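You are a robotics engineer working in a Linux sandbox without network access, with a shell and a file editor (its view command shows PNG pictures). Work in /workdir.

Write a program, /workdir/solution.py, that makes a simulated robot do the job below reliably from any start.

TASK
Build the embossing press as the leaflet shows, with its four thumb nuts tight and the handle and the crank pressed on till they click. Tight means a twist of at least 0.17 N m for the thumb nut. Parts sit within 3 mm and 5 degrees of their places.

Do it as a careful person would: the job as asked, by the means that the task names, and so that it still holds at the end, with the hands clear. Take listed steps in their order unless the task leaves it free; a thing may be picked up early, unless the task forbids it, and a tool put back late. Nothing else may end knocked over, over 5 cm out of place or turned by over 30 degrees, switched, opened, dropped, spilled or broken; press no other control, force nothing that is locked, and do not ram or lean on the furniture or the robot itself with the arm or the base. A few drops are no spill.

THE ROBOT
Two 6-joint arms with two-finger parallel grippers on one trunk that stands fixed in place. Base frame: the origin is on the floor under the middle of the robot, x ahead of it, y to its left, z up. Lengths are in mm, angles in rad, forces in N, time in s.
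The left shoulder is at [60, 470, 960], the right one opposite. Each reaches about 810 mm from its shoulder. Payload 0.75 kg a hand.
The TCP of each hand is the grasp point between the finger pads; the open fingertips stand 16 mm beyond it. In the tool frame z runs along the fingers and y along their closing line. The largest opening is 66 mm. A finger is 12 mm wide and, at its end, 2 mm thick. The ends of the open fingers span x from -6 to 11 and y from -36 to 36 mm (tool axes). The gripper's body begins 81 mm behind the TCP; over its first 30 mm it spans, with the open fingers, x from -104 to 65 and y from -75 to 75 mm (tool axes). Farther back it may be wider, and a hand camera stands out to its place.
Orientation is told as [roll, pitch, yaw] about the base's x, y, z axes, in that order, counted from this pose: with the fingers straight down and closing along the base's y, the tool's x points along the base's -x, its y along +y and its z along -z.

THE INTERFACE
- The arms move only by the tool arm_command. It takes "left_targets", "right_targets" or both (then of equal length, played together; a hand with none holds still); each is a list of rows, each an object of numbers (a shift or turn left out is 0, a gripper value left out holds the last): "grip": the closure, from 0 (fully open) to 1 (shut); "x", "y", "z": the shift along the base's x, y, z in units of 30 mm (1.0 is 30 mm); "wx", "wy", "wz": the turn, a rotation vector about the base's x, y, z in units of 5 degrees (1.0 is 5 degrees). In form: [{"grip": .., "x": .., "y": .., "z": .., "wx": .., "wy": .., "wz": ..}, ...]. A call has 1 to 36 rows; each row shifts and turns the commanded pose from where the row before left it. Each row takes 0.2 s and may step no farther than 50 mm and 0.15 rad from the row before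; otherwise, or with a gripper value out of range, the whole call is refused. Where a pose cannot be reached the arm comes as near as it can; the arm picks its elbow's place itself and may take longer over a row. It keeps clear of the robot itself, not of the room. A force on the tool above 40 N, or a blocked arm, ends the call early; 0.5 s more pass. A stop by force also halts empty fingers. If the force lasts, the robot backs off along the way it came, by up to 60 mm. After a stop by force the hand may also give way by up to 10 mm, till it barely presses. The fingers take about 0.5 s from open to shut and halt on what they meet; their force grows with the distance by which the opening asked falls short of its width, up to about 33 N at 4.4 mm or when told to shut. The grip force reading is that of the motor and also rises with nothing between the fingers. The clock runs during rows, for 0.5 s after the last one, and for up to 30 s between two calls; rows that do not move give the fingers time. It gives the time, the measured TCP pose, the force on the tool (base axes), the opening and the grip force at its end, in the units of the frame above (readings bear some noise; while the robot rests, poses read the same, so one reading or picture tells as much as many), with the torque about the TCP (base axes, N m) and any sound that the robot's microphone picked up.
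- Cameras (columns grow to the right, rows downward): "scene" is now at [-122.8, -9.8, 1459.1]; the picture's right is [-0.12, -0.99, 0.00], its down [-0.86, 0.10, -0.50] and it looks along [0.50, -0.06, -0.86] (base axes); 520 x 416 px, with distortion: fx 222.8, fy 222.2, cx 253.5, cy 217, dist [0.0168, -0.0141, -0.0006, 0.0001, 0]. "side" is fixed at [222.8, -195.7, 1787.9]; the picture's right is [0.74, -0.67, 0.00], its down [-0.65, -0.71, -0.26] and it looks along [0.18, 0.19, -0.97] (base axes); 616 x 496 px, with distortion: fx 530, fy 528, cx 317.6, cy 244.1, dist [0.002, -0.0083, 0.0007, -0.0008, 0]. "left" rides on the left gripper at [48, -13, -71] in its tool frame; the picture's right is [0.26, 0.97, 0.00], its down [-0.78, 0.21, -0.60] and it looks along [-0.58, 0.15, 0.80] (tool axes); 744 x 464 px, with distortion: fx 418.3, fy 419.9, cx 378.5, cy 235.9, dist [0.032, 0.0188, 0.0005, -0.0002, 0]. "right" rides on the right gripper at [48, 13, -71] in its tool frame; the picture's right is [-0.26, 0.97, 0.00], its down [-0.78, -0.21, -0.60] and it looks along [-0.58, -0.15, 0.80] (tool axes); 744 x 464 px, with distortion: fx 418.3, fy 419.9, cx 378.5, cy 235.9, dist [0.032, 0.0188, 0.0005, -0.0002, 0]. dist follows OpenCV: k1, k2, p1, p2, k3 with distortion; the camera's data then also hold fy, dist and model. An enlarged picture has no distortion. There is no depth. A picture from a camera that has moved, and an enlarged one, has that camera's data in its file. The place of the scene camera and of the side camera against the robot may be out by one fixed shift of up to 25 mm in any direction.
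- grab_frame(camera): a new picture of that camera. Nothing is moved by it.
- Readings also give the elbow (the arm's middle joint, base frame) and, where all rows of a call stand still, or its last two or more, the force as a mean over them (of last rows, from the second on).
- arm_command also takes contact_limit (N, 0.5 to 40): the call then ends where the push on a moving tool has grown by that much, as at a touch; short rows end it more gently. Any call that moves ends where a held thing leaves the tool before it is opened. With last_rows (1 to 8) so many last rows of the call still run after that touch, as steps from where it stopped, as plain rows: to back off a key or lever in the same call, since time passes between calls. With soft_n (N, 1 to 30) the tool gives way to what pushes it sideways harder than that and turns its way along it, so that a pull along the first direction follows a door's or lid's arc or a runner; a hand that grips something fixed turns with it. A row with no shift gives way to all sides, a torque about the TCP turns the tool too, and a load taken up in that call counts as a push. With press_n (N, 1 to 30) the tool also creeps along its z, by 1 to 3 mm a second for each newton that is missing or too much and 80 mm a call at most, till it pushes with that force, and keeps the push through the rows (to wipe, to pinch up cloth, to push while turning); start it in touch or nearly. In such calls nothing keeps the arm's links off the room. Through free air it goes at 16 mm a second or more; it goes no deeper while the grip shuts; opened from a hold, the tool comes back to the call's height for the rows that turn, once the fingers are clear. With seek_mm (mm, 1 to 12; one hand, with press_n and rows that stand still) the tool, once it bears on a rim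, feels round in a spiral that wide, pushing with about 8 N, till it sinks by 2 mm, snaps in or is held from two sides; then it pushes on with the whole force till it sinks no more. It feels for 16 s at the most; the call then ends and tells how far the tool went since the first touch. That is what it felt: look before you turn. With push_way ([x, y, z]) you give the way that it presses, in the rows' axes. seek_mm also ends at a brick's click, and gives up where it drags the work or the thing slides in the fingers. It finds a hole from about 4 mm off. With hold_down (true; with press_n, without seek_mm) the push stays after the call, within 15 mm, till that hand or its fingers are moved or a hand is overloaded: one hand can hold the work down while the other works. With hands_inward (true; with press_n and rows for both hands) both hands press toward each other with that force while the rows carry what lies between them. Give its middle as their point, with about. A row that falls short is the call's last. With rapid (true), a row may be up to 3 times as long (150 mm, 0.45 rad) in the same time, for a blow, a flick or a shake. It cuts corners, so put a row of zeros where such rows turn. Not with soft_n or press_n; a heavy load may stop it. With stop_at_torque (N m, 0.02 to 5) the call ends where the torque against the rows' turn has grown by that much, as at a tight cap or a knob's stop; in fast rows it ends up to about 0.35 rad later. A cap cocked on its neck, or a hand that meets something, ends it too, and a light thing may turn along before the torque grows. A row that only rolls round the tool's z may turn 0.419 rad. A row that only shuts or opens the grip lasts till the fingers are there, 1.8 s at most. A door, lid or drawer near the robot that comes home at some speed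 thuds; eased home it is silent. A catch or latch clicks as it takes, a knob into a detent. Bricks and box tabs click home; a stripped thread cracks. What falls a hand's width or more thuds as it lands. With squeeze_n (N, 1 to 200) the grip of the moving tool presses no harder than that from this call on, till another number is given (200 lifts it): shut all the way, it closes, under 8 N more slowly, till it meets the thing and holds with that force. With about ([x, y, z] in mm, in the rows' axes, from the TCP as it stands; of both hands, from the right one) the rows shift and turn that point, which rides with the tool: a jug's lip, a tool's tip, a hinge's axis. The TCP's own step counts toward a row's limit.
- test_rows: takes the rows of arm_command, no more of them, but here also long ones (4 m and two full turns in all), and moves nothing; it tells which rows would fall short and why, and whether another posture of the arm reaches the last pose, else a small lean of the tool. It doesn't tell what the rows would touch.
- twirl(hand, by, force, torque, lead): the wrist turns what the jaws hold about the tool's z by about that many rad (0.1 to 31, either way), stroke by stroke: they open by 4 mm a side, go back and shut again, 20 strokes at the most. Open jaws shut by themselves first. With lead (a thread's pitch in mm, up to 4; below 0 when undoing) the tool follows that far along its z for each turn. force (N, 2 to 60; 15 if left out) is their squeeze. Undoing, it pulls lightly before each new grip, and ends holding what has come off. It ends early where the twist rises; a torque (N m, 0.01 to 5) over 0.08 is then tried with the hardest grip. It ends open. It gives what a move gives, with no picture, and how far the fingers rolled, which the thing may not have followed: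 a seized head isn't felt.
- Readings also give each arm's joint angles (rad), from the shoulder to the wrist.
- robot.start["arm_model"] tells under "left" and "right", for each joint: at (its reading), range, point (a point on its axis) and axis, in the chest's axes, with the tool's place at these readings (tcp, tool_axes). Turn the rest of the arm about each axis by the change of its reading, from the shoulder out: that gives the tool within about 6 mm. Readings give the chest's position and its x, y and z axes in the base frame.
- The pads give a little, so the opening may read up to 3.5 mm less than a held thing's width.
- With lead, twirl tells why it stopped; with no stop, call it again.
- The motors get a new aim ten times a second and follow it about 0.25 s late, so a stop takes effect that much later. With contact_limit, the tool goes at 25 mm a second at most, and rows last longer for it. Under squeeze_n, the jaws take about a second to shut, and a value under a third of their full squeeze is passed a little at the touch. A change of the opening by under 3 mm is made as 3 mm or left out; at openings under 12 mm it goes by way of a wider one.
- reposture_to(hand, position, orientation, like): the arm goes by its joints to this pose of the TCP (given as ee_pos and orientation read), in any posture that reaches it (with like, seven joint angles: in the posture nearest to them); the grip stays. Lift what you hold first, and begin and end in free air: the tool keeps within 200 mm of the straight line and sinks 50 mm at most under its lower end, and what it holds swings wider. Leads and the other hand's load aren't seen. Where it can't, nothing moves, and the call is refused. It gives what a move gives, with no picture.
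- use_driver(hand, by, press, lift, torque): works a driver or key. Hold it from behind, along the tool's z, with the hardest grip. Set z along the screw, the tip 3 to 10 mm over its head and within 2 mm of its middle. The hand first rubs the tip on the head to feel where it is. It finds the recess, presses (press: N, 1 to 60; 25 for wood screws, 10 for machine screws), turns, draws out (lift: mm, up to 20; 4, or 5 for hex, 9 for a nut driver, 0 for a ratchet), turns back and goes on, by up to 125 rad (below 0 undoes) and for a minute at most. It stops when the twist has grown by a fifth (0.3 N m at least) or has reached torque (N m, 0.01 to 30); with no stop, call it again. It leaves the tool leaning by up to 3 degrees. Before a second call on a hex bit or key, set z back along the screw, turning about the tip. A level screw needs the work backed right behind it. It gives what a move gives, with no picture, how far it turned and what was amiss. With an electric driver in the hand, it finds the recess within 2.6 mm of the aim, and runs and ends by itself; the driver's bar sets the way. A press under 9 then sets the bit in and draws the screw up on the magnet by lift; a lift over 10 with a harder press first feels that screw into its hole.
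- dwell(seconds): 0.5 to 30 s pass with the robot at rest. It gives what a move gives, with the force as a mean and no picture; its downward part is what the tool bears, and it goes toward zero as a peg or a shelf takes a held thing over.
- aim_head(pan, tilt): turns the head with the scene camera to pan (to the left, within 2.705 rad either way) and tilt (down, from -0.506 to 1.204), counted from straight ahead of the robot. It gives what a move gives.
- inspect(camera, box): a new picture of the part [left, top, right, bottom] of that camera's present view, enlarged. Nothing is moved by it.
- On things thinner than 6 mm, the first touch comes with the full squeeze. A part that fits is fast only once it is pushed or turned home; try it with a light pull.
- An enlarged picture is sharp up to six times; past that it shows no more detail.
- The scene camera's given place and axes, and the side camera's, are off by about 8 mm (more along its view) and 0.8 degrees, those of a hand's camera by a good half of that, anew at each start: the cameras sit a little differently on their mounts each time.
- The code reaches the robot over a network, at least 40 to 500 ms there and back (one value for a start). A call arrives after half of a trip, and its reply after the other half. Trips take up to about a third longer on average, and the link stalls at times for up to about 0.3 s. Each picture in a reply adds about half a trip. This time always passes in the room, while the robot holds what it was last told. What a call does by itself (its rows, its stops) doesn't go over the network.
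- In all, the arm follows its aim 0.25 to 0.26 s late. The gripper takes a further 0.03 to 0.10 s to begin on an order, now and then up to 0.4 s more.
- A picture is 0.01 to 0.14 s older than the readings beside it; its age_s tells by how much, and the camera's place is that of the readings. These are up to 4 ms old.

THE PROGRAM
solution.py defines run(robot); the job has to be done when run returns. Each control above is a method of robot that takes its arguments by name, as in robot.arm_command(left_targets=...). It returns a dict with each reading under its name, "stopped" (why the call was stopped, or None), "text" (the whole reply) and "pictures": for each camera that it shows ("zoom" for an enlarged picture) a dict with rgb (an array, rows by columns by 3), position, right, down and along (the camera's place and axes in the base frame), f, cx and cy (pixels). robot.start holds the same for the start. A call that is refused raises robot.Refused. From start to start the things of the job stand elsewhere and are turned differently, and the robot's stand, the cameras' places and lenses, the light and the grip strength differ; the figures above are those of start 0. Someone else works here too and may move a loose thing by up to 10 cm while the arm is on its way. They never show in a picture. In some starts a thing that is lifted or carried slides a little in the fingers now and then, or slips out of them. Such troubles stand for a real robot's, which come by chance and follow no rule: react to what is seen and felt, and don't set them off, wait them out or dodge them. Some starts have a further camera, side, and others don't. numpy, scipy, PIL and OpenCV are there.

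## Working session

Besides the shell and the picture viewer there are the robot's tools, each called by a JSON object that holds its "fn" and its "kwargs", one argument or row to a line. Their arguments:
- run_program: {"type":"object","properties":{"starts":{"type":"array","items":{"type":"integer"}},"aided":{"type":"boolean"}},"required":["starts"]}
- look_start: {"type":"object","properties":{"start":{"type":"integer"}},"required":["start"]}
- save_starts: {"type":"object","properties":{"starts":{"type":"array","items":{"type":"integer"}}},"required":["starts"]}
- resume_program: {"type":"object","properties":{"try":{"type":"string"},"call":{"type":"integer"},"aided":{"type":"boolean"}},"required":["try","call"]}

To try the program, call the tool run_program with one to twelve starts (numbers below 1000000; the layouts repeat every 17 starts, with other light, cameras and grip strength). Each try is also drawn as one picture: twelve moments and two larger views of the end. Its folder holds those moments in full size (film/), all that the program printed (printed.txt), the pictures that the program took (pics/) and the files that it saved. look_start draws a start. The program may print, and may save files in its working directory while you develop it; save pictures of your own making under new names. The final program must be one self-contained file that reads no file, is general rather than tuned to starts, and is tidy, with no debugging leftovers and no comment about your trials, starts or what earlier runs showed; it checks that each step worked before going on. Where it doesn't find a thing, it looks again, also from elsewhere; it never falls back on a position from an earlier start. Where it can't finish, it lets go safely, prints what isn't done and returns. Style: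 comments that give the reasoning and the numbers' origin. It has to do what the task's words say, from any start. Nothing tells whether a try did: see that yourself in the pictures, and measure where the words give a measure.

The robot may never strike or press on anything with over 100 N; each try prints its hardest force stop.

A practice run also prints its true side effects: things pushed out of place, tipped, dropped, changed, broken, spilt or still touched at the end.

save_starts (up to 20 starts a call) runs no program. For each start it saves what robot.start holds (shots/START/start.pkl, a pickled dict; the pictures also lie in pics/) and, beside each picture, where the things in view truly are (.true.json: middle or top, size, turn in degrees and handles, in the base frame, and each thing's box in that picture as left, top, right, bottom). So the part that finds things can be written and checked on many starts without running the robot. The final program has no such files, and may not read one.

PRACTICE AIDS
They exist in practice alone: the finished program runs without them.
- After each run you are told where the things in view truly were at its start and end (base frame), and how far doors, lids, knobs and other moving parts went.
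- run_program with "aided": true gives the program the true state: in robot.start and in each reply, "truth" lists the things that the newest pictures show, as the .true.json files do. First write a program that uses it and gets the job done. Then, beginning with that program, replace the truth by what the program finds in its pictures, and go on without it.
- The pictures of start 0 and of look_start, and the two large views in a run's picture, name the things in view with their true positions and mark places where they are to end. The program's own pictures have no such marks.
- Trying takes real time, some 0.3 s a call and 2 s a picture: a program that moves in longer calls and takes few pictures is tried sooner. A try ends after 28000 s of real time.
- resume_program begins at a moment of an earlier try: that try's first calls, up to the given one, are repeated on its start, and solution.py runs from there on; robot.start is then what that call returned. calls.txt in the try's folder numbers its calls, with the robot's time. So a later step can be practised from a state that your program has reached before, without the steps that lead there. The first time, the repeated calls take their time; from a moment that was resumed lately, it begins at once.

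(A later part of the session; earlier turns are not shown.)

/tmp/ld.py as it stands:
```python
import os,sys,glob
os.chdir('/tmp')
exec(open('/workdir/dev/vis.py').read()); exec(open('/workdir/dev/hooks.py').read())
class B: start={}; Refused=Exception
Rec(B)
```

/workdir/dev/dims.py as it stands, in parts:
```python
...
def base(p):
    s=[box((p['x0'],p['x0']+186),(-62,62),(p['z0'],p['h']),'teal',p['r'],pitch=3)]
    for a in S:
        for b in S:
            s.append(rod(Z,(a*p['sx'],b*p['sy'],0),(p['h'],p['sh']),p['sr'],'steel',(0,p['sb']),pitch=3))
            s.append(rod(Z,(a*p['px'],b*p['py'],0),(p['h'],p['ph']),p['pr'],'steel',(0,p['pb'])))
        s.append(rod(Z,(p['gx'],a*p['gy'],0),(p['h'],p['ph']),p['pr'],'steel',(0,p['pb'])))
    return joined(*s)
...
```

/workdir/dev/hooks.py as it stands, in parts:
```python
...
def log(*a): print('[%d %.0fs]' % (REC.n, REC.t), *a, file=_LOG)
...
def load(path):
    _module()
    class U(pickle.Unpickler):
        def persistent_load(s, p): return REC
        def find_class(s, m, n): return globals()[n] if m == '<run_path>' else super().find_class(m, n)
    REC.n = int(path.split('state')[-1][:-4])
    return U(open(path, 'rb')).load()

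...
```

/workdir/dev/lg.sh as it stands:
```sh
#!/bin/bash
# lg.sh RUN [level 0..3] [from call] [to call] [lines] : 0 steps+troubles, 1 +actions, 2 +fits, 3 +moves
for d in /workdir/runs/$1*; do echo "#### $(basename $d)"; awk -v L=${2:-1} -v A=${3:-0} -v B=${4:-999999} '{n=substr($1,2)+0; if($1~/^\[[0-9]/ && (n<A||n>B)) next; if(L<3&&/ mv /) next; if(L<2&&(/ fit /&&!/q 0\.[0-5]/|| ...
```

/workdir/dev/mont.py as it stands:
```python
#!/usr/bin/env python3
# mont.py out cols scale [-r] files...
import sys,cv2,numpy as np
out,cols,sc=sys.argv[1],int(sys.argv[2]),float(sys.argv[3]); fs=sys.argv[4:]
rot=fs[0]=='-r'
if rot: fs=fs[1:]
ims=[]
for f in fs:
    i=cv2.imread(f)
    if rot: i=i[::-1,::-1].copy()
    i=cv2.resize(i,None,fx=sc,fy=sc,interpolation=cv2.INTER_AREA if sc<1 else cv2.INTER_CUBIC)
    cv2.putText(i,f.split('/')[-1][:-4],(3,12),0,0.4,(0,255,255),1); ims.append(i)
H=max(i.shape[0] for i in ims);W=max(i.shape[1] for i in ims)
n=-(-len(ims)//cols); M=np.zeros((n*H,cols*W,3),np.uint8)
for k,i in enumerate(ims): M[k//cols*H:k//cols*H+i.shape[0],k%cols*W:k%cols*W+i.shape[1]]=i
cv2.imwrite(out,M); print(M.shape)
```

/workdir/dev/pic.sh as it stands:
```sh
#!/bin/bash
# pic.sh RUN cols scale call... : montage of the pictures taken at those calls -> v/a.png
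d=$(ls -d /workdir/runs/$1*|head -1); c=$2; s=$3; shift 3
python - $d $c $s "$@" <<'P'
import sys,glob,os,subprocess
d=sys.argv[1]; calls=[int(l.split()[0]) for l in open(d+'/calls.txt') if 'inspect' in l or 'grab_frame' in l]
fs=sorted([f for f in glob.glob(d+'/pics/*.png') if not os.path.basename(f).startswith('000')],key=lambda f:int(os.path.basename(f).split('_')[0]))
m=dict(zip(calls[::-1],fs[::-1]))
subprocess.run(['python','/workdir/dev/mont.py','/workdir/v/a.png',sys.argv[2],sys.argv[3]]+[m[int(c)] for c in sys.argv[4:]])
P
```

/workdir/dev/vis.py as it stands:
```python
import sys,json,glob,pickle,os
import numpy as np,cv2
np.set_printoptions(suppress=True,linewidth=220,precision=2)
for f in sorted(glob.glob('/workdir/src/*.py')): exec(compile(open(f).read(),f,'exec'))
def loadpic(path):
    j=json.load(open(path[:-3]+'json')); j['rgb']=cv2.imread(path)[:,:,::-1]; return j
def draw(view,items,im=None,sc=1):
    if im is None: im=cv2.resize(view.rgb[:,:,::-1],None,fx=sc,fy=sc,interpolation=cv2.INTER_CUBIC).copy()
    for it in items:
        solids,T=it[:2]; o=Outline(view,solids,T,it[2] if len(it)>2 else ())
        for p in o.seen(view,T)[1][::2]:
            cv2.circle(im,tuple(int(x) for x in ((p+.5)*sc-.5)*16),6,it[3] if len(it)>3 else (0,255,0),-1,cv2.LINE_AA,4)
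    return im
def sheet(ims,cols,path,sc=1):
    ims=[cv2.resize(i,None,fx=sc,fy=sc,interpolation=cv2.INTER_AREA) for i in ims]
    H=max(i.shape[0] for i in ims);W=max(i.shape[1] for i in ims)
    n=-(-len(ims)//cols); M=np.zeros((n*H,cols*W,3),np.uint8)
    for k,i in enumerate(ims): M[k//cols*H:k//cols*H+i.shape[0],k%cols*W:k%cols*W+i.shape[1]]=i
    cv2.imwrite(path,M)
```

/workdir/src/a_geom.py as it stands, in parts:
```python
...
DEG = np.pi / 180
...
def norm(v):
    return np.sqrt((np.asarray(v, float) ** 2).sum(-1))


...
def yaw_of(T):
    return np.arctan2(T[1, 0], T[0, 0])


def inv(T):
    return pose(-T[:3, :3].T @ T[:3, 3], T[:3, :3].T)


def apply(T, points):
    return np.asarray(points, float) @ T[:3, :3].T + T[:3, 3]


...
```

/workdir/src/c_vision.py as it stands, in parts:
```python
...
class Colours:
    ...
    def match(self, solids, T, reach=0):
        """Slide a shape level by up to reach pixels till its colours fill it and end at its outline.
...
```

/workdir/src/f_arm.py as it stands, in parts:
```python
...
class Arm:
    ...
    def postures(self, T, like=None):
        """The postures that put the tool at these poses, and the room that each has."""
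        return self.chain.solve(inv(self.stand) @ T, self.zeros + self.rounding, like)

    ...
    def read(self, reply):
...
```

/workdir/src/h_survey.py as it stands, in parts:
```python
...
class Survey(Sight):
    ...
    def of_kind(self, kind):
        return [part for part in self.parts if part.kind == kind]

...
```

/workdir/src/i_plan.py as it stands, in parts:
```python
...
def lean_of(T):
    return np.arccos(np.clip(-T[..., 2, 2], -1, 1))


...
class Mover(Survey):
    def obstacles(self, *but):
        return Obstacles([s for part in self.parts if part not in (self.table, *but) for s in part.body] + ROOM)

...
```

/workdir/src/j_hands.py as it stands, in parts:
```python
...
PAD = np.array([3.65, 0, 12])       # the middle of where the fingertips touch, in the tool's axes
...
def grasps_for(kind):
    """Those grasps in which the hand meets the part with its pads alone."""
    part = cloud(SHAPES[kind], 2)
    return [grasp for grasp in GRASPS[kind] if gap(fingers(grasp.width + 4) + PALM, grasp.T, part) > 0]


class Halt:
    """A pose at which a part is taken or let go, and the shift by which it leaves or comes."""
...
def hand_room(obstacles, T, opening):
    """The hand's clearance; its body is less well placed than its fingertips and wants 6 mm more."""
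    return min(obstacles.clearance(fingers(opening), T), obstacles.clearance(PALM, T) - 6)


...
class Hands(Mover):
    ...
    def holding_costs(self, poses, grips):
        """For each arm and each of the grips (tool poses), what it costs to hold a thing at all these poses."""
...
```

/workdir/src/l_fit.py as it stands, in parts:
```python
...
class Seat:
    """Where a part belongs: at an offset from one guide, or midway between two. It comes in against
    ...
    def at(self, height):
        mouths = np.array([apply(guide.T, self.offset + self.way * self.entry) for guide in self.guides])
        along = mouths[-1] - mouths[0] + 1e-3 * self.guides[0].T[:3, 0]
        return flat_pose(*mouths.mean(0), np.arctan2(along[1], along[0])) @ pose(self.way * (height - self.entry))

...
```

```bash
cd /workdir && sed -n 215,321p src/c_vision.py; cat dev/mock.py | head -120
```

```text
            width2 = np.minimum(((J @ doubt) * J).sum(1), reach ** 2 / 2)[:, None] + slack ** 2
            miss = found - ((view.project(world) - start) * normals).sum(1)[:, None]
            belief = clearness ** 2 * np.exp(-0.5 * miss ** 2 / width2)
            total = belief.sum(1) + 1e-9
            residual = (belief * miss).sum(1) / total
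            scatter = (belief * miss ** 2).sum(1) / total
            weight = trust * total / (total + 0.15) / (0.3 * slack[:, 0] ** 2 + 0.1 * width2[:, 0] + 0.5 * scatter)
            information = J.T @ (J * weight[:, None])
            after = np.linalg.inv(information + stiffness)
            T = stepped(T, after @ (J.T @ (weight * residual) + stiffness @ step_between(T, prior)))
            doubt = 0.5 * (doubt + after)
    hits = (np.minimum(1.6 * clearness, 1) * np.exp(-0.25 * (miss / slack) ** 2)).max(1)
    return Fit(T, information, hits, outline.owners)


def rough_fit(view, solids, T, screens, reach):
    """The shift in pixels, within reach mm, that lays a shape on edges; how finely it is known; its score."""
    scale = view.f / ((apply(T, middle_of(solids)) - view.eye) @ view.T[:3, 2])
    cell = int(np.clip(round(max(reach * scale / 14, 0.6 * scale)), 2, 8))
    outline = Outline(view, solids, T, screens, most=300)
    if len(outline.points) < 12:
        return np.zeros(2), cell, 0.0
    shift, score = best_shift(view, *outline.seen(view, T)[1:], reach * scale, cell)
    return shift, cell + 0.5 * scale, score


def locate(view, solids, prior, cov, screens=(), reach=None, keep=2):
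    """Fit a shape, searching round its prior pose as widely as the doubt about it asks."""
    middle = apply(prior, middle_of(solids))
    size = norm(apply(prior, corners_of(solids)) - middle).max()
    deviation = np.sqrt(np.diag(cov))
    # The likeliest shift in space for a given shift in the picture, and the doubt about the depth that is left.
    A = np.array([view.project(middle + way) - view.project(middle) for way in np.eye(3)]).T
    gain = cov[:3, :3] @ A.T @ np.linalg.inv(A @ cov[:3, :3] @ A.T + np.eye(2))
    depth = np.sqrt(np.trace(cov[:3, :3] - gain @ A @ cov[:3, :3]))
    # Guesses lie so close that from one to the next the outline turns by 6 mm or grows by 3 %.
    pitches = np.r_[0.03 * norm(middle - view.eye), [np.clip(6 / size, 3 * DEG, 13 * DEG)] * 3]
    counts = np.minimum(2.2 * np.r_[depth, deviation[3:]] / pitches + 0.3, (1, 2, 2, 5)).astype(int)
    guesses = []
    for steps in itertools.product(*[range(-count, count + 1) for count in counts]):
        if norm(steps / (counts + 0.6)) <= 1:
            away, *vector = steps * pitches
            T = pose(middle + away * unit(middle - view.eye), rot(vector)) @ shifted(prior, -middle)
            shift, fineness, score = rough_fit(view, solids, T, screens, reach or 1.5 + 3 * deviation[:3].max())
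            guesses.append((score, shifted(T, gain @ shift)))
    guesses.sort(key=lambda guess: -guess[0])
    pinned = A @ np.c_[np.eye(3), -skew(middle - prior[:3, 3])] / fineness
    doubt = np.linalg.inv(np.linalg.inv(cov) + pinned.T @ pinned + np.linalg.inv(spread(pitches[0], pitches[0], 4, 4)))
    fits = [refine(view, solids, T, prior, cov, screens, doubt) for score, T in guesses[:keep] if score > 0]
    return max(fits, key=lambda fit: fit.quality, default=Fit(prior))


def stencil(view, solids, T, corner, shape):
    """A window of the picture in which each pixel tells which solid shows there, counted from 1."""
    labels = np.zeros(shape, np.uint8)
    eye = apply(inv(T), view.eye)
    for index in np.argsort([-norm(s.middle - eye) - s.reach for s in solids]):
        outline = cv2.convexHull((8 * (view.project(apply(T, solids[index].corners)) - corner)).astype(np.int32))
        cv2.fillConvexPoly(labels, outline, int(index) + 1, shift=3)
    return labels


class Colours:
    """A view's colours; pixels that known things cover speak neither for nor against a shape."""

    BORDER = 250

    def __init__(self, view, screens):
        self.view, self.maps = view, {}
        self.free = np.ones(view.size[::-1], bool)
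        for first in range(0, len(screens), 200):
            self.free &= stencil(view, screens[first:first + 200], np.eye(4), 0, self.free.shape) == 0

    def match(self, solids, T, reach=0):
        """Slide a shape level by up to reach pixels till its colours fill it and end at its outline.
        Gives the score (1 is perfect, an even surface gets a third at best) and the pose."""
        view = self.view
        pixels = view.project(apply(T, corners_of(solids)))
        low, high = pixels.min(0).astype(int) - 6, pixels.max(0).astype(int) + 7
        if (low - reach < -self.BORDER).any() or (high + reach > view.size + self.BORDER).any():
            return -1.0, T
        labels = stencil(view, solids, T, low, (high - low)[::-1])
        rim = cv2.dilate(labels, np.ones((9, 9), np.uint8)) * (labels == 0)
        (left, top), (right, bottom) = low - reach + self.BORDER, high + reach + self.BORDER
        score = 0
        for colour in {s.colour for s in solids}:
            if colour not in self.maps:
                self.maps[colour] = np.pad(view.tint(colour) * self.free, self.BORDER)
            has = np.array([0] + [s.colour == colour for s in solids], np.float32)
            kernel = has[labels] / (1.5 * np.count_nonzero(labels)) - has[rim] / (3 * np.count_nonzero(rim))
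            score = score + cv2.matchTemplate(self.maps[colour][top:bottom, left:right], kernel.astype(np.float32),
                                              cv2.TM_CCORR)
        _, best, _, at = cv2.minMaxLoc(score)
        middle = apply(T, corners_of(solids).mean(0))
        return best, shifted(T, view.on_level(view.project(middle) + at - reach, middle[2]) - middle)

    def patches(self, colour, size, allowed, most):
        """Pixels at which a patch of the colour, about size pixels across, stands out."""
        share = (self.view.tint(colour) + 1) / 2 * self.free
        inner, outer = int(0.7 * size) | 1, int(2.2 * size) | 1
        standing = (cv2.blur(share, (inner, inner)) - 0.8 * cv2.blur(share, (outer, outer))) * allowed
        for _ in range(most):
            _, best, _, at = cv2.minMaxLoc(standing)
            if best < 0.2:
                break
            yield np.array(at)
            cv2.circle(standing, at, int(0.8 * size), 0, -1)
# kinematic mock of the whole job on the stored layouts: mock.py [-v] n...
exec(open('/workdir/dev/vis.py').read())
import time,traceback
np.set_printoptions(precision=0)
VERB='-v' in sys.argv
LAY=pickle.load(open('/workdir/dev/layouts.pkl','rb'))
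class Bot:
    class Refused(Exception): pass
OUT=[]; ROWS=[0]
def note(s):
    OUT.append(s)
    if VERB: print(s)
def play(self,path,free=True,push=ORIGIN,opening=None):
    assert np.abs(np.diff(np.array([self.q]+list(path)),axis=0)).max()<1.2,'jump'
    self.q=np.array(path[-1]); self.T=self.pose_at(self.q); ROWS[0]+=len(path)+4
    if opening is not None: self.opening=min(opening,66)
    if norm(push)>23: self.clicks+=1
    self.twist=.5*(self.squeeze==200 and self.opening<30)
def grip(self,o,squeeze=None):
    self.squeeze=squeeze or self.squeeze; self.opening=min(o,66) if o>0 else (self.want or 22.7); self.want=None
Arm.play=play; Arm.grip=grip; Arm.align=lambda s:None; Arm.want=None
Camera.look=lambda *a,**k:None; Sight.see=lambda *a,**k:True
_c=Hands.close_on
def close_on(self,arm,part,g,sw=0):
    arm.want=g.width-1; r=hand_room(self.obstacles(part),part.T@g.T,g.width+9)
    note('%s:%s%.0f%s'%(part.kind[:3],arm.name[0].upper(),lean_of(part.T@g.T)/DEG,'(%.1f)'%r if r<1 else '')); sw and note('sw%d'%sw); _c(self,arm,part,g,sw)
Hands.close_on=close_on
_p=Hands.put_down
def put_down(self,arm,T): note('>%s'%T[:2,3]); _p(self,arm,T)
Hands.put_down=put_down
_i=Fitter.insert
def insert(self,arm,seat,t):
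    T=seat.at(seat.short)@t@inv(seat.part.local); r=hand_room(self.obstacles(seat.part),T,arm.opening+3)
    note('>%.0f%s'%(lean_of(T)/DEG,'(%.1f)'%r if r<1 else '')); _i(self,arm,seat,t); arm.slide(T)
Fitter.insert=insert
_s=Job.stroke
def stroke(self,seat):
    arm,t=_s(self,seat); note('turn:%s%.0f/%.0f'%(arm.name[0].upper(),lean_of(t[0])/DEG,len(t)*7.5)); return arm,t
Job.stroke=stroke
_pr=Job.press
def press(self,arm,part,face,g,f):
    arm.want=.1; note('press:%s%.0f'%(arm.name[0].upper(),lean_of(part.T@face@g.T)/DEG)); _pr(self,arm,part,face,g,f)
Job.press=press
_r=Mover.route
def route(self,arm,goal,o):
    r=_r(self,arm,goal,o)
    if r[0]>6: note('LACK%.0f'%r[0])
    return r
Mover.route=route
def persist(self,step,*a):
    for self.setbacks in range(2):
        try:
            r=step(*a)
            if step.__name__=='set_base': note('AT %s %.0f'%(self.base.T[:2,3],yaw_of(self.base.T)/DEG))
            return r
        except Trouble as e:
            note('!!%s'%e)
            if VERB: traceback.print_exc()
            self.recover()
    raise Trouble('gave up')
Fitter.persist=persist
def survey(self):
    off=np.array([0,0,TABLE-LAY[self.n][0][1][2,3]])
    for k,T in LAY[self.n]: self.new_part(k,shifted(T,off*(k=='base')))
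    self.base=self.parts[0]; self.trays=self.of_kind("small parts' tray")+self.of_kind('tray'); self.table=self.of_kind('table')[0]
    for a in self.arms: a.play=lambda *x,**k:None; a.q=a.postures(pose((300,a.side*400,1080),DOWN))[0]; a.T=a.pose_at(a.q); del a.play
Mover.survey=survey
if os.environ.get('ONLY'):     # kinds that are just put in their seats
    _m=Fitter.mount
    def mount(self,seat):
        if seat.kind in os.environ['ONLY'].split(','): return _m(self,seat)
        seat.part=[p for p in self.of_kind(seat.kind) if p.holder is None][0]; self.belief.put(seat.part,seat.at(-5.7*(seat.kind=='nut')),NUDGED,self.base)
    Fitter.mount=mount
    if 'nut' not in os.environ['ONLY']: Job.screw_down=lambda s,x:None
    if 'base' not in os.environ['ONLY']:
        def set_base(s): s.base.local=on_top(*s.stand_for_press(Floor(s,s.trays)))
        Bench.set_base=set_base; Mover.calibrate=lambda s:None
if os.environ.get('X'): exec(open(os.environ['X']).read())
for n in [int(a) for a in sys.argv[1:] if a.isdigit()]:
    b=Bot(); b.start=pickle.load(open('/workdir/shots/%d/start.pkl'%n,'rb')); J=Job(b); J.n=n; OUT.clear(); ROWS[0]=0; t=time.time()
    try:
        for s in J.steps():
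            if VERB: print('==',s,'%.0fs'%(time.time()-t))
    except Trouble as e: note('FAILED')
    except Exception: note(traceback.format_exc()[-700:])
    print('##',n,'%.0fs cpu %.0fs sim'%(time.time()-t,ROWS[0]*.2),' '.join(OUT).replace(' >','>'),flush=True)
```

```bash
cd /workdir && cat > /tmp/q.py <<'E'
import re,glob,sys,numpy as np,collections
D=collections.defaultdict(list)
for f in glob.glob('/workdir/runs/%s*/log.txt'%sys.argv[1]):
    best={}
    for l in open(f):
        m=re.match(r'\[(\d+) .*fit (\w) (.*) q ([\d.]+) n (\d+) d \[(.*?)\]',l)
        if m:
            k=(m[1],m[3]); d=np.array(m[6].split(),float); v=(float(m[4]),int(m[5]),np.linalg.norm(d[:3]))
            if k not in best or v[0]>best[k][0]+.05: best[k]=v
    for (c,k),v in best.items(): D[k].append(v)
for k,v in D.items():
    v=np.array(v); v=v[v[:,1]>=25]
    for nm,s in (('near',v[:,2]<2),('far',v[:,2]>=2)):
        if s.any(): print('%-13s %-4s %4d'%(k,nm,s.sum()),np.percentile(v[s,0],[0,3,10,25,50,90]).round(2))
E
python /tmp/q.py 043; dev/lg.sh 043_start3 1 0 99999 30; dev/lg.sh 043_start5 1 1740 99999 30
```

```text
fingers       near    6 [0.8  0.8  0.8  0.8  0.82 0.83]
fingers       far     6 [0.86 0.86 0.88 0.89 0.9  0.92]
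table         near    1 [1. 1. 1. 1. 1. 1.]
table         far     2 [0.38 0.4  0.44 0.52 0.67 0.9 ]
leaflet       far     3 [0.72 0.72 0.72 0.73 0.74 0.74]
base          near  323 [0.66 0.69 0.75 0.79 0.84 0.94]
base          far    29 [0.6  0.72 0.78 0.8  0.84 0.88]
block         near  166 [0.15 0.82 0.88 0.9  0.93 0.95]
block         far    16 [0.26 0.43 0.64 0.68 0.92 0.95]
frame         near  186 [0.87 0.87 0.89 0.9  0.92 0.94]
frame         far    12 [0.78 0.81 0.88 0.89 0.92 0.94]
steel roller  near   18 [0.8  0.82 0.83 0.85 0.87 0.93]
steel roller  far    11 [0.78 0.78 0.78 0.8  0.81 0.91]
brass roller  near   15 [0.75 0.75 0.75 0.77 0.79 0.85]
brass roller  far     3 [0.79 0.79 0.79 0.8  0.8  0.82]
pad           near   31 [0.81 0.82 0.83 0.9  0.92 0.96]
pad           far     4 [0.86 0.86 0.87 0.89 0.9  0.94]
guard         near   12 [0.77 0.78 0.79 0.81 0.83 0.88]
guard         far     2 [0.84 0.84 0.84 0.84 0.85 0.86]
feed plate    near   20 [0.89 0.9  0.91 0.95 0.96 0.99]
feed plate    far     7 [0.76 0.77 0.78 0.82 0.89 0.97]
bridge        near    6 [0.88 0.89 0.9  0.92 0.94 0.96]
nut           near   32 [0.86 0.88 0.88 0.89 0.91 0.95]
nut           far     4 [0.88 0.88 0.88 0.89 0.89 0.91]
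crank         near    3 [0.84 0.84 0.86 0.88 0.92 0.92]
crank         far     8 [0.4  0.41 0.44 0.56 0.79 0.92]
#### 043_start3
[565 883s] study True rel [0.2 0.3 0.7] h 0.7 tilt 0.4 yaw 0.1 F[-2 1 1] w22.9
[565 883s] let_go left F[-2 1 1] w22.9
[572 892s] study True rel [-0 0.1 0.4] h 0.4 tilt 0.1 yaw 0.1 F[1 -1 -2] w65.9
[572 892s] == STEP 9 mount block cpu 98
[572 892s] take block15 left lean 15 sw 0 at [462.7 279.6 760] room 9.1
[578 907s] shut want 23.2 F[1 -1 5] w22.8 miss [-0.7 0.2 -0.6 0.1 -0.1 0.1]
[580 910s] insert left lean 16
[581 912s] ! arm_command stopped in row 5 (left hand): the held thing left the tool; the commanded pose is now the measured one stopped in row 5 (left hand): the held thing left the tool; th
[581 912s] !! TROUBLE stopped in row 5 (left hand): the held thing left the tool; the commanded pose is now the measured one @ mount>insert>travel>play>send>call
[582 913s] let_go left F[-1 -0 -2] w0.0
[590 928s] OFF right q [59.1 16.9 91.3 -4.9 70.7 14] d [-0.5 0 2.5 1.1 -3 0.1] F[0 1 -0] w66.0
[594 934s] fit l block q 0.36 n 158 d [1.9 -0.7 0 0.1 0.3 -0.3]
[594 934s] fit l block q 0.43 n 140 d [0 0.3 -11.4 5.6 1.9 -2.6]
[594 934s] fit l block q 0.57 n 197 d [40.1 -6.5 38.4 15.9 1 -8.6]
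[594 934s] fit r block q 0.25 n 257 d [-3.7 5.5 1.4 -0 -0 -0.2]
[594 934s] fit r block q 0.35 n 205 d [-7.2 7.2 -7.4 -10.2 -16.6 -3]
[594 934s] study True rel [-9.3 22.6 -12.5] h -12.5 tilt 17.0 yaw 0.1 F[1 1 -2] w66.0
[594 934s] take block15 right lean 12 sw 0 at [364.7 -85.1 790.4] room -1.0
[596 942s] fit r block q 0.56 n 134 d [-12.6 -1.7 3.8 -3.5 -0.8 -2]
[601 951s] !! TROUBLE the fingers missed the block @ mount>fetch>take>close_on
[603 953s] let_go right F[2 2 -1] w16.9
[612 967s] fit l block q 0.38 n 154 d [-3 11.8 -1.6 -0.1 0.4 0.5]
[612 967s] fit l block q 0.52 n 106 d [-3.4 4.7 -5 10.7 -3.9 -5.4]
[612 967s] fit l block q 0.55 n 167 d [19.8 -11.6 42.8 9.9 4.2 15.8]
[612 967s] fit r block q 0.55 n 159 d [-3.2 -4.8 -1.2 0.4 0.5 -1.8]
[612 967s] study True rel [0.3 17.1 -16.8] h -16.8 tilt 7.0 yaw -1.0 F[-0 0 2] w66.0
[612 967s] take block15 right lean 12 sw 0 at [358 -91.5 786.7] room 0.6
[614 974s] fit r block q 0.54 n 91 d [-1.1 0.8 1.5 0.3 0.1 -0.1]
[614 974s] !! TROUBLE the block lies otherwise than it seemed @ mount>fetch>take>close_on
[614 974s] == FAILED the block lies otherwise than it seemed
#### 043_start5
[1758 2586s] let_go right F[2 2 -1] w35.2
[1766 2592s] study True rel [0.1 -0.9 -5.9] h -5.9 tilt 0.3 yaw 0.2 F[-0 -0 -3] w65.9
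[1766 2592s] == STEP 25 snap_on crank cpu 190
[1766 2592s] take crank13 left lean 52 sw 0 at [384.6 203.3 754] room -0.8
[1768 2606s] fit l crank q 0.52 n 105 d [-2.2 5.6 0.1 -0.1 0.3 0.8]
[1773 2613s] !! TROUBLE the fingers missed the crank @ snap_on>mount>fetch>take>close_on
[1774 2614s] let_go left F[-0 0 -1] w0.0
[1780 2621s] take crank13 left lean 52 sw 0 at [369.7 200.5 767.1] room 6.2
[1782 2633s] fit l crank q 0.46 n 78 d [14.5 1.1 6.2 -0.6 -0.8 1.3]
[1782 2633s] fit l crank q 0.46 n 67 d [11.3 -1 13.7 -15.5 8 2.7]
[1782 2633s] !! TROUBLE the crank isn't where it should be @ snap_on>mount>fetch>take>close_on>lose
[1784 2635s] refind crank13 [369.7 200.5 767.1]
[1788 2650s] fit s crank q 0.40 n 116 d [-10.3 -1.6 -0.9 0 0.2 -2.4]
[1789 2650s] found [433.9 277.3 754] up [0 1 -0]
[1789 2650s] take crank13 left lean 52 sw 0 at [433.9 277.3 754] room -2.2
[1797 2670s] shut want 15.6 F[-1 -0 2] w14.4 miss [0.1 -0.5 -0.5 0.1 -0.1 -0.2]
[1799 2672s] put_down left [501.8 -45.3 743.3]
[1803 2684s] let_go left F[-7 6 5] w14.4
[1809 2691s] take crank13 right lean 23 sw 0 at [520.1 -33.2 757] room 0.3
[1817 2708s] shut want 16.0 F[-2 -3 -0] w15.4 miss [0.3 -0.2 1.1 -0 -0 -0]
[1819 2710s] insert right lean 46
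[1819 2710s] !! TROUBLE the right arm doesn't reach @ snap_on>mount>insert>travel
[1819 2710s] == FAILED the right arm doesn't reach
[1822 2714s] put_down right [501.8 -45.3 743.3]
[1826 2720s] let_go right F[-6 -4 3] w15.4
```

```bash
cd /workdir && cat src/h_survey.py src/d_chain.py; cat dev/ed.py
```

```text
# ----------------------------------------------------------------------------------------------
# Finding things whose place isn't known: colour patches suggest places, the outline in colour
# picks the likely turns, and the edges decide.
# ----------------------------------------------------------------------------------------------

# The colour by which a kind is spotted, and about how wide (mm) that patch is.
MARKS = {"base": ("teal", 130), "tray": ("wood", 250), "frame": ("teal", 40), "guard": ("red", 35),
         "bridge": ("teal", 65), "feed plate": ("white", 50), "brass roller": ("brass", 35),
         "steel roller": ("white", 16), "crank": ("red", 18), "block": ("bronze", 32), "nut": ("yellow", 23),
         "handle": ("black", 24), "pad": ("black", 24)}
RAISED = {"bridge": 9, "steel roller": 1, "brass roller": 1}      # by their holders on the tray
WORKPLACE = np.array([(x, y, TABLE) for x in (220, 830) for y in (-640, 600)])     # as far as the arms reach


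class Survey(Sight):
    def __init__(self, robot):
        super().__init__(robot)
        self.head = self.base = self.table = None
        self.trays = []

    def on_table(self, points, margin=0.0):
        inside = ((points[..., :2] > WORKPLACE[0, :2]) & (points[..., :2] < WORKPLACE[-1, :2])).all(-1)
        return inside if self.table is None else inside & (apply(inv(self.table.T), points)[..., 0] > margin)

    def ground(self, points):
        """The height of what lies under these points, and whether that is one plain surface."""
        for tray_ in self.trays:
            local = apply(inv(tray_.T), points)[:, :2]
            beyond = (np.abs(local) - (155, 130)).max(1)
            if beyond.min() < 3:
                plain = beyond.max() < -6 and all(norm(local - s.middle[:2]).min() > 15 for s in tray_.solids[5:])
                return TABLE + TRAY_FLOOR * (beyond < 0).mean(), plain
        return TABLE, True

    def leeway(self, solids, T, across, yaw):
        """The doubt about a shape that lies at about T. On a rim or holder it may be 4 mm higher at one end."""
        corners = apply(T, corners_of(solids))
        if solids[0].colour == "wood" or self.ground(corners)[1]:
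            return spread(across, 0.3, 0.2, yaw)
        return spread(across, 3, 4 / norm(corners - corners.mean(0)).max() / DEG, yaw)

    def search(self, view, kind, count, rests=1, thing=None):
        """Poses at which the view shows a thing of this kind that isn't known yet, with scores up to 2."""
        view.T = view.camera.T
        colour, width = MARKS[kind]
        solids = SHAPES[kind] + [s for p in self.parts if thing and p.holder is thing for s in placed(p.solids, p.local)]
        screens = self.in_front(view, thing)
        colours = Colours(view, screens)
        floor = view.on_level(np.mgrid[:view.size[0], :view.size[1]].T, TABLE + 10)
        scale = view.f / norm(floor[view.size[1] // 2, view.size[0] // 2] - view.eye)
        mark = corners_of([s for s in solids if s.colour == colour])
        reach = int(0.8 * scale * norm(mark - mark.mean(0)).max())
        found = []
        for pixel in colours.patches(colour, width * scale, self.on_table(floor, -10), count + 4):
            guesses = []
            level = self.ground(floor[None, pixel[1], pixel[0]])[0]
            level += RAISED.get(kind, 0) * (level > TABLE)
            for up in RESTS.get(kind, [Z])[:rests]:
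                period = 360 / len(LIKE.get(kind, [0])) if abs(up[2]) == 1 else 360
                for yaw in np.arange(0, period, 30 if period < 90 else 7.5) * DEG:
                    T = resting(kind, up, Z * level, yaw)
                    spot = apply(T, mark.mean(0))
                    guesses.append(colours.match(solids, shifted(T, view.on_level(pixel, spot[2]) - spot), reach))
            guesses.sort(key=lambda guess: -guess[0])
            guesses = [guess for guess in guesses[:40] if guess[0] > max(0.38, guesses[0][0] - 0.15)]
            if guesses:
                near = near_sight(view, screens, apply(guesses[0][1], corners_of(solids)))
                guesses.sort(key=lambda guess: -guess[0] - 2 * rough_fit(view, solids, guess[1], near, 6)[2])
                found.append(max((self.weigh(view, colours, solids, T, near) for _, T in guesses[:2 + rests]),
                                 key=lambda weighed: weighed[0]))
        return found

    def weigh(self, view, colours, solids, T, screens):
        """Fit a guess to the edges, and score it by edges and colours."""
        doubt = self.leeway(solids, T, 5, 3) + self.belief.doubt(Thing(None, T), view.camera)
        fit = locate(view, solids, T, doubt, screens, 6)
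        return fit.quality + colours.match(solids, fit.T)[0], fit.T, T

    def best_found(self, views, kind, count, rests=1, thing=None):
        """Of what the views show, the best few that don't overlap: each with its view, fit and guess."""
        found = [(score, view, T, guess) for view in views for score, T, guess in self.search(view, kind, count, rests, thing)]
        chosen = []
        for score, view, T, guess in sorted(found, key=lambda f: -f[0]):
            if score > (1.25 if kind in ("nut", "feed plate") else 1.1) and all(gap(SHAPES[kind], T, cloud(placed(SHAPES[kind], c[1]), 3)) > 3
                                    or norm(T[:3, 3] - c[1][:3, 3]) > 0.8 * MARKS[kind][1] for c in chosen):
                chosen.append((view, T, guess))
        return chosen[:count]

    def adopt(self, thing, view, T, guess):
        """Take a found pose for the thing, and learn from the view about both the thing and the camera."""
        doubt = self.leeway(thing.solids, guess, 60, 20)
        self.belief.put(thing, guess, doubt)
        doubt = self.belief.doubt(thing, view.camera)
        fit = refine(view, thing.solids, T, guess, doubt, self.screens(view, thing), spread(1, 1, 1, 1))
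        fit.T = view.camera.T @ inv(view.T) @ fit.T
        self.belief.learn(thing, view.camera, fit)
        return thing

    def new_part(self, kind, T=np.eye(4), cov=np.eye(6)):
        self.parts.append(self.belief.add(Thing(kind, T), cov))
        return self.parts[-1]

    def of_kind(self, kind):
        return [part for part in self.parts if part.kind == kind]

    def take_stock(self, views, wanted, rests=1):
        """Find the wanted things that aren't known yet."""
        for kind, count in wanted.items():
            missing = count - len(self.of_kind(kind))
            if missing > 0:
                for found in self.best_found(views, kind, missing, max(rests, 2 * (kind == "handle"))):
                    self.adopt(self.new_part(kind), *found)

    def furniture(self, tiles, wide):
        """Find the two trays, and from them the table's near edge and the leaflet behind them."""
        self.take_stock(tiles, {"tray": 2})
        self.trays = sorted(self.of_kind("tray"), key=lambda t: -t.T[1, 3])
        if len(self.trays) < 2:
            raise Trouble("the trays aren't both in sight")
        for tray_ in self.trays:
            tray_.local = flat_pose(*tray_.T[:3, 3], wrap(yaw_of(tray_.T), np.pi))
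        self.trays[0].kind = "small parts' tray"
        self.trays[0].solids = SHAPES[self.trays[0].kind]
        between = pose(np.mean([t.T[:3, 3] for t in self.trays], axis=0))
        self.table = self.new_part("table", shifted(between, -X * 205), spread(12, 0.01, 0.01, 1))
        self.see(tiles[1], self.table)
        self.see(wide, self.new_part("leaflet", shifted(between, X * 220), spread(25, 0.1, 0.1, 4)), least=0.35)


# ----------------------------------------------------------------------------------------------
# Kinematics.
# ----------------------------------------------------------------------------------------------

MOVING = [0, 1, 3, 4, 5, 6]         # of the seven joints in the readings, the third is rigid
DOWN = np.diag([-1.0, 1.0, -1.0])   # the tool's axes at the orientation [0, 0, 0]


def spun(axis, angles, vectors):
    """Vectors turned about one axis, each by its angle."""
    along = (vectors @ axis)[..., None] * axis
    return along + (vectors - along) * np.cos(angles)[..., None] - vectors @ skew(axis) * np.sin(angles)[..., None]


def angle_about(axis, a, b):
    return np.arctan2(-(a @ skew(axis) * b).sum(-1), (a * b).sum(-1) - (a @ axis) * (b @ axis))


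class Chain:
    """An arm as its model tells: a turntable, a shoulder, an elbow, and a wrist whose three axes meet."""

    def __init__(self, model, chest):
        self.at = np.array(model["at"])[MOVING]
        self.low, self.high = np.array(model["range"])[MOVING].T
        self.points = np.array(model["point"])[MOVING] + chest
        self.axes = unit(np.array(model["axis"])[MOVING])
        u, _, vt = np.linalg.svd(np.array(model["tool_axes"]).T)
        self.tool = pose(np.array(model["tcp"]) + chest, u @ vt)
        self.shoulder, self.elbow, self.wrist = self.points[[1, 2, 4]]
        self.wrist_in_tool = apply(inv(self.tool), self.wrist)

    def links(self, q):
        """The tool's pose, and a point and the axis of each joint."""
        R, t, points, axes = np.eye(3), np.zeros(3), [], []
        for point, axis, angle in zip(self.points, self.axes, q - self.at):
            points.append(R @ point + t)
            axes.append(R @ axis)
            R = R @ rot(axis * angle)
            t = points[-1] - R @ point
        return pose(t, R) @ self.tool, np.array(points), np.array(axes)

    def pose(self, q):
        return self.links(q)[0]

    def jacobian(self, q):
        T, points, axes = self.links(q)
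        return np.c_[np.cross(axes, T[:3, 3] - points), axes].T

    def solve(self, T, zeros, like=None):
        """The angles for one pose or many, with the elbow up and the forearm rolled like that posture's or else
        not right over; and the room (rad) that each has to a joint's end, a stretched elbow or a straight wrist."""
        a = self.axes
        upper, fore = self.elbow - self.shoulder, self.wrist - self.elbow
        goal = T[..., :3, :3] @ self.wrist_in_tool + T[..., :3, 3] - self.shoulder
        cosine = (norm(goal) ** 2 - upper @ upper - fore @ fore) / (2 * norm(upper) * norm(fore))
        swing = angle_about(a[0], upper + fore, goal)
        bend = np.arccos(np.clip(cosine, -1, 1)) - angle_about(a[2], upper, fore)
        lift = angle_about(a[1], upper + spun(a[2], bend, fore), spun(a[0], -swing, goal))
        across, along = (spun(a[2], -bend, spun(a[1], -lift, spun(a[0], -swing, T[..., :3, :3] @ (axis @ self.tool[:3, :3]))))
                         for axis in a[4:])
        pitch = np.arccos(np.clip(along @ a[3], -1, 1)) - np.arccos(a[3] @ a[5])
        twist = angle_about(a[3], spun(a[4], pitch, a[5]), along)
        roll = angle_about(a[5], a[4], spun(a[4], -pitch, spun(a[3], -twist, across)))
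        q = wrap(self.at + np.stack([swing, lift, bend, twist, pitch, roll], -1))
        keep = np.abs(q[..., 3:4]) < 2 if like is None else np.cos(q[..., 3:4] - like[3]) > 0
        q = np.where(keep, q, q * (1, 1, 1, 1, -1, 1) + (0, 0, 0, np.pi, 0, np.pi))
        straight, q = np.minimum(q[..., 2] - 0.2, np.abs(q[..., 4]) - 0.12), wrap(q - zeros)
        room = np.minimum(np.minimum(q - self.low, self.high - q).min(-1), straight)
        return q, np.where(cosine < 1, room, -1)
def sub(f,a,b,n=1):
    f='/workdir/'+f if '/' in f else __import__('glob').glob('/workdir/src/'+f+'_*.py')[0]
    s=open(f).read(); assert s.count(a)==1 or (n==0 and a in s),(f,s.count(a),a); open(f,'w').write(s.replace(a,b))
```

```bash
cd /workdir && cat > /tmp/t.py <<'E'
exec(open('/tmp/ld.py').read())
J=load('/workdir/runs/043_start5/state1819.pkl')
arm=J.arms[1]; part=arm.held
seat=Seat("crank", J.of_kind("steel roller"), X * 85, 14, slack=7, way=X, facing=Z); seat.part=part
for h in (0,14,24,34):
    T=seat.at(h)@inv(part.local); q,r=arm.postures(T); print(h,T[:3,3],q/DEG,r, lean_of(T)/DEG)
print(arm.chain.__dict__.keys()); print(J.base.T[:3,3],yaw_of(J.base.T)/DEG, arm.zeros/DEG)
g=grasps_for('crank'); grips=np.array([x.T for x in g]); h=Halt(seat.at(0),seat.outward*seat.hover,spare=2)
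c=J.holding_costs(h.poses,grips); ob=J.obstacles(part)
for s in (0,1):
  for i in np.argsort(c[s])[:14]:
    if c[s,i]<99: print(s,g[i].width,'%.1f'%c[s,i],'lean %.0f'%(lean_of(h.T@g[i].T)/DEG),'room %.1f'%hand_room(ob,h.T@g[i].T,18),J.arms[s].postures(h.poses@g[i].T)[1]*100,J.arms[s].postures(h.T@g[i].T)[0]/DEG)
E
python /tmp/t.py
```

```text
0 [ 305.3 -105.7  790.4] [ 56.5  24.5 133.5  -5.3 -25.3 177. ] -0.034407986086906206 45.587575914131136
14 [ 298.1 -117.7  790.4] [ 56.4  23.4 136.5  -5.4 -27.2 176.9] -0.033133762223322094 45.587575914131136
24 [ 292.9 -126.3  790.4] [ 56.3  22.6 138.6  -5.4 -28.5 176.8] -0.03221624767788356 45.587575914131136
34 [ 287.8 -134.9  790.4] [ 56.1  21.9 140.7  -5.5 -29.9 176.8] -0.03127460763164702 45.587575914131136
dict_keys(['at', 'low', 'high', 'points', 'axes', 'tool', 'shoulder', 'elbow', 'wrist', 'wrist_in_tool'])
[359.  -14.3 740.1] -121.13720024076287 [-0.4  0.5 -0.4  2.8  1.8  1. ]
0 16 1.5 lean 25 room -10.3 [35.4 27.8] [ 65.3  49.7  66.5   3.2  39.2 116.1]
0 16 1.6 lean 30 room -22.6 [37.7 31.2] [ 62.8  48.4  71.   17.5  33.6 101.9]
0 16 1.6 lean 30 room -15.0 [37.2 30.5] [ 63.5  48.7  69.9  16.5  34.3 -76.5]
0 16 1.6 lean 25 room -8.0 [34.4 26.5] [ 66.   50.3  65.    2.5  40.2 -62.7]
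0 16 1.8 lean 21 room -7.4 [31.1 21.9] [ 67.8  52.2  60.4  -7.2  47.1 125.9]
0 16 2.0 lean 36 room -23.3 [38.1 32.4] [ 60.9  48.1  73.4  34.1  31.5 -94.2]
0 16 2.0 lean 36 room -28.4 [38.1 32.5] [60.2 48.2 74.2 35.4 31.2 83.9]
0 16 2.1 lean 21 room -9.7 [29.5 19.7] [ 68.4  53.1  58.5  -7.5  48.3 -53.4]
0 16 2.1 lean 25 room -19.2 [28.9 21. ] [ 61.   53.5  59.   19.8  49.6 104. ]
0 16 2.2 lean 25 room -13.6 [28.1 19.8] [ 61.7  53.9  57.6  19.1  50.4 -74.8]
0 16 2.3 lean 31 room -27.5 [30.4 23.9] [58.7 52.6 63.5 31.9 45.8 92.5]
0 16 2.3 lean 18 room -9.8 [25.2 15.1] [ 63.4  55.6  53.    9.4  55.6 113.3]
0 16 2.4 lean 31 room -22.2 [30.2 23.4] [ 59.3  52.7  62.4  31.1  46.3 -86. ]
0 16 2.5 lean 42 room -33.7 [36.8 31.9] [57.7 48.9 76.  53.4 32.4 65.6]
1 16 0.0 lean 0 room -5.1 [65.4 71.3] [57.  32.5 95.6 -2.7 50.3 -3.5]
1 15.6 0.0 lean 0 room -20.1 [64.5 57.7] [ 56.9  33.  102.8  -2.7  42.6  -3.6]
1 15.6 0.3 lean 8 room -15.7 [45.7 38.3] [ 56.7  29.7 109.9  -2.1  31.3  -4.4]
1 15.6 0.3 lean 8 room -20.3 [57.5 65.4] [57.  37.1 95.2 -3.1 53.6 -3.2]
1 16 0.3 lean 8 room -8.6 [57.6 66.6] [57.1 37.  87.5 -3.1 61.4 -3.2]
1 16 0.3 lean 8 room -2.2 [59.3 52.3] [ 56.9  28.7 103.1  -2.2  39.1  -4. ]
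1 16 0.4 lean 10 room -5.6 [64.  72.4] [ 52.4  33.3  94.8   9.6  52.1 -15.6]
1 16 0.4 lean 10 room -5.6 [64.8 72.6] [ 61.7  32.9  95.6 -15.3  50.9   8.9]
1 15.6 0.5 lean 12 room -19.7 [50.5 43.9] [ 51.4  30.6 109.1  16.1  34.1 -23.3]
1 16 0.5 lean 12 room -2.2 [63.3 56.7] [ 51.9  29.5 102.4  13.2  41.4 -19.1]
1 16 0.5 lean 12 room -6.7 [56.2 65.2] [ 52.8  37.8  86.7   7.2  62.9 -13.3]
1 15.6 0.5 lean 12 room -19.6 [47.8 40.9] [ 62.   30.1 109.9 -21.1  32.5  15.5]
1 16 0.5 lean 12 room -2.2 [60.8 54.1] [ 61.8  29.1 103.2 -18.2  40.   11.7]
1 16 0.5 lean 12 room -6.7 [57. 66.] [ 61.5  37.3  87.6 -13.5  61.8   7.2]
```

```bash
cd /workdir && cat > /tmp/t.py <<'E'
exec(open('/tmp/ld.py').read())
J=load('/workdir/runs/043_start5/state1819.pkl')
arm=J.arms[1]; part=arm.held
seat=Seat("crank", J.of_kind("steel roller"), X * 85, 14, slack=7, way=X, facing=Z); seat.part=part
g=grasps_for('crank'); grips=np.array([x.T for x in g]); h=Halt(seat.at(0),seat.outward*seat.hover,spare=2)
c=J.holding_costs(h.poses,grips); ob=J.obstacles(part)
print('held z',inv(part.local)[:3,2],'x',inv(part.local)[:3,0], 'pad',apply(inv(part.local),PAD))
for s in (0,1):
  n=0
  for i in np.argsort(c[s]):
    if c[s,i]<99 and n<16:
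      r=hand_room(ob,h.T@g[i].T,18)
      if r>-1: n+=1; print(s,g[i].width,'%.1f'%c[s,i],'lean %.0f'%(lean_of(h.T@g[i].T)/DEG),'room %.1f'%r,g[i].T[:3,2],J.arms[s].postures(h.poses@g[i].T)[1]*100,J.arms[s].postures(h.T@g[i].T)[0]/DEG)
E
python /tmp/t.py; dev/lg.sh 043_start5 3 1796 1820 50; dev/pic.sh 043_start5 3 0.6 1799 1802 1809 1811 1819
```

```text
held z [-0.7  0.  -0.7] x [-0.7 -0.   0.7] pad [9.9 0.2 0.4]
1 16 0.7 lean 15 room 5.2 [-0.3  0.  -1. ] [39.2 32.6] [ 56.7  25.6 110.2  -1.3  27.6  -5. ]
1 16 0.8 lean 18 room 4.7 [-0.3  0.2 -1. ] [41.5 35.3] [ 61.9  26.  110.3 -23.2  28.9  16.5]
1 16 0.8 lean 18 room 5.2 [-0.3 -0.2 -1. ] [44.5 38.7] [ 51.5  26.5 109.4  19.4  30.6 -25.2]
1 16 0.8 lean 18 room 5.1 [-0.3 -0.2 -1. ] [37.  36.9] [ 51.5  25.8 111.3  20.2  29.5 153.8]
1 16 1.0 lean 21 room -0.8 [-0.1 -0.3 -0.9] [47.9 54.5] [ 47.1  30.7 102.9  26.6  45.3 147.6]
1 16 1.0 lean 21 room 0.1 [-0.1 -0.3 -0.9] [67.1 66.2] [ 47.3  31.6 100.9  26.1  46.3 -31.5]
1 16 1.0 lean 21 room -0.5 [-0.1  0.3 -0.9] [67.5 61.6] [ 66.6  30.7 102.6 -32.3  43.8  25.5]
1 16 1.2 lean 12 room 1.3 [-0.1 -0.2 -1. ] [25.6 30. ] [ 51.8  28.6 104.3  13.6  40.3 160.3]
1 16 1.2 lean 25 room 4.2 [-0.3 -0.3 -0.9] [53.8 49.4] [ 46.6  27.9 109.8  35.6  35.9 138.8]
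1 16 1.2 lean 25 room 5.2 [-0.3 -0.3 -0.9] [55.4 50.9] [ 46.7  28.6 108.   34.7  36.9 -39.8]
1 16 1.2 lean 25 room 2.0 [-0.3  0.3 -0.9] [50.4 45.6] [ 66.9  27.7 109.6 -40.8  34.   33.7]
1 15.6 1.6 lean 30 room 3.1 [-0.4 -0.3 -0.9] [33.3 32. ] [ 45.1  28.5 121.8  63.5  24.2 108.6]
1 16 1.6 lean 30 room 5.0 [-0.4 -0.3 -0.9] [41.  38.1] [ 46.2  26.4 114.6  48.6  28.6 -53.5]
1 16 1.6 lean 30 room 5.1 [-0.4 -0.3 -0.9] [39.6 37. ] [ 46.1  26.  116.3  50.5  27.8 124.3]
1 16 2.0 lean 36 room 5.0 [-0.5 -0.3 -0.8] [31.4 31.3] [ 45.9  25.2 120.6  71.4  23.1 -75.9]
1 16 2.0 lean 36 room 5.0 [-0.5 -0.3 -0.8] [30.8 31. ] [ 45.9  25.  122.1  74.4  22.8 100.7]
#### 043_start5
[1796 2669s] mv l 1 free [0.2 -0 -0 0.2 -0.2 0] F[-0 2 2] w29.8 tw 0.00
[1797 2670s] shut want 15.6 F[-1 -0 2] w14.4 miss [0.1 -0.5 -0.5 0.1 -0.1 -0.2]
[1798 2672s] mv l 7 [1 -0.7 1.6 -0.2 -0.1 0.1] F[4 -2 -4] w14.4 tw -0.02
[1799 2672s] fit l crank q 0.87 n 48 d [-0.2 -2.2 -0.1 0.2 -1.1 -1.4]
[1799 2672s] put_down left [501.8 -45.3 743.3]
[1800 2681s] mv l 35 free [0.7 -2.5 4.9 -0.1 -0.4 -0.1] F[-6 4 2] w14.4 tw -0.03
[1801 2681s] fit l crank q 0.84 n 47 d [0.2 0.2 0.1 -0.1 -0.1 -0]
[1802 2682s] mv l 2 free [-0 -1.5 1.6 -0.3 -0.4 0.1] F[-4 2 2] w14.4 tw -0.03
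[1803 2684s] mv l 5 [-0.2 -2.4 4 -0.6 -0.2 -0.1] F[-7 6 5] w14.4 tw 0.02
[1803 2684s] let_go left F[-7 6 5] w14.4
[1804 2685s] mv l 1 [0.4 -0.5 1.3 -0 0 -0.2] F[-1 1 0] w14.4 tw -0.02
[1806 2688s] mv l 6 [-1.5 0.6 -5.2 0.2 0.4 -0.4] F[8 -5 -4] w21.4 tw -0.03
[1807 2689s] mv l 4 free [-0.2 0.4 -5.2 0.1 0.1 -0] F[6 -4 -3] w21.4 tw -0.01
[1809 2691s] fit l crank q 0.81 n 106 d [-1 -6.2 -3 0.8 -0 1.3]
[1809 2691s] take crank13 right lean 23 sw 0 at [520.1 -33.2 757] room 0.3
[1810 2698s] mv l 19 free [-1.4 1 4.5 0.1 -0.5 0.1] F[4 -1 2] w65.9 tw 0.01
[1811 2702s] mv r 16 free [-0.8 -0.2 -2.1 -0.6 0.1 0.1] F[-4 -4 1] w65.9 tw -0.03
[1812 2702s] fit r crank q 0.93 n 117 d [-5 -1.9 -1.3 -0.2 0.2 -0.2]
[1813 2703s] mv r 4 free [2.4 -0.5 1.8 0.5 -0.2 -0.2] F[-1 -2 1] w30.1 tw -0.01
[1814 2705s] mv r 8 free [-1.2 -0.5 -1.4 -0.1 0 0.2] F[-4 -4 2] w30.1 tw -0.04
[1815 2706s] mv r 1 free [-1 -1 -1.8 -0.1 0 -0.2] F[-4 -4 2] w30.1 tw -0.05
[1816 2707s] mv r 1 free [-0.1 -0.2 0.3 0 -0.1 -0.3] F[-0 -2 -0] w30.1 tw -0.04
[1817 2708s] shut want 16.0 F[-2 -3 -0] w15.4 miss [0.3 -0.2 1.1 -0 -0 -0]
[1818 2710s] mv r 7 [-1.6 -1.1 -5.3 -0.7 0.8 0.2] F[1 0 -3] w15.4 tw 0.01
[1819 2710s] fit r crank q 0.74 n 70 d [1.3 0.3 1.8 0.4 -0.8 -1.6]
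[1819 2710s] fit r crank q 0.92 n 73 d [1.1 0.3 1.9 -2.9 -3.3 -11.7]
[1819 2710s] insert right lean 46
[1819 2710s] !! TROUBLE the right arm doesn't reach @ snap_on>mount>insert>travel
[1819 2710s] == FAILED the right arm doesn't reach
[1820 2711s] mv l 1 [0 0 0 0 0 0] F[-0 0 0] w65.9 tw 0.01Traceback (most recent call last):
  File "<stdin>", line 5, in <module>
KeyError: 1802
```

```bash
cd /workdir && python dev/mont.py v/a.png 2 0.8 runs/043_start5/o/1799_crank* runs/043_start5/o/1809_crank* runs/043_start5/o/1812_crank* runs/043_start5/o/1819_crank*
```

```text
(740, 1190, 3)
```

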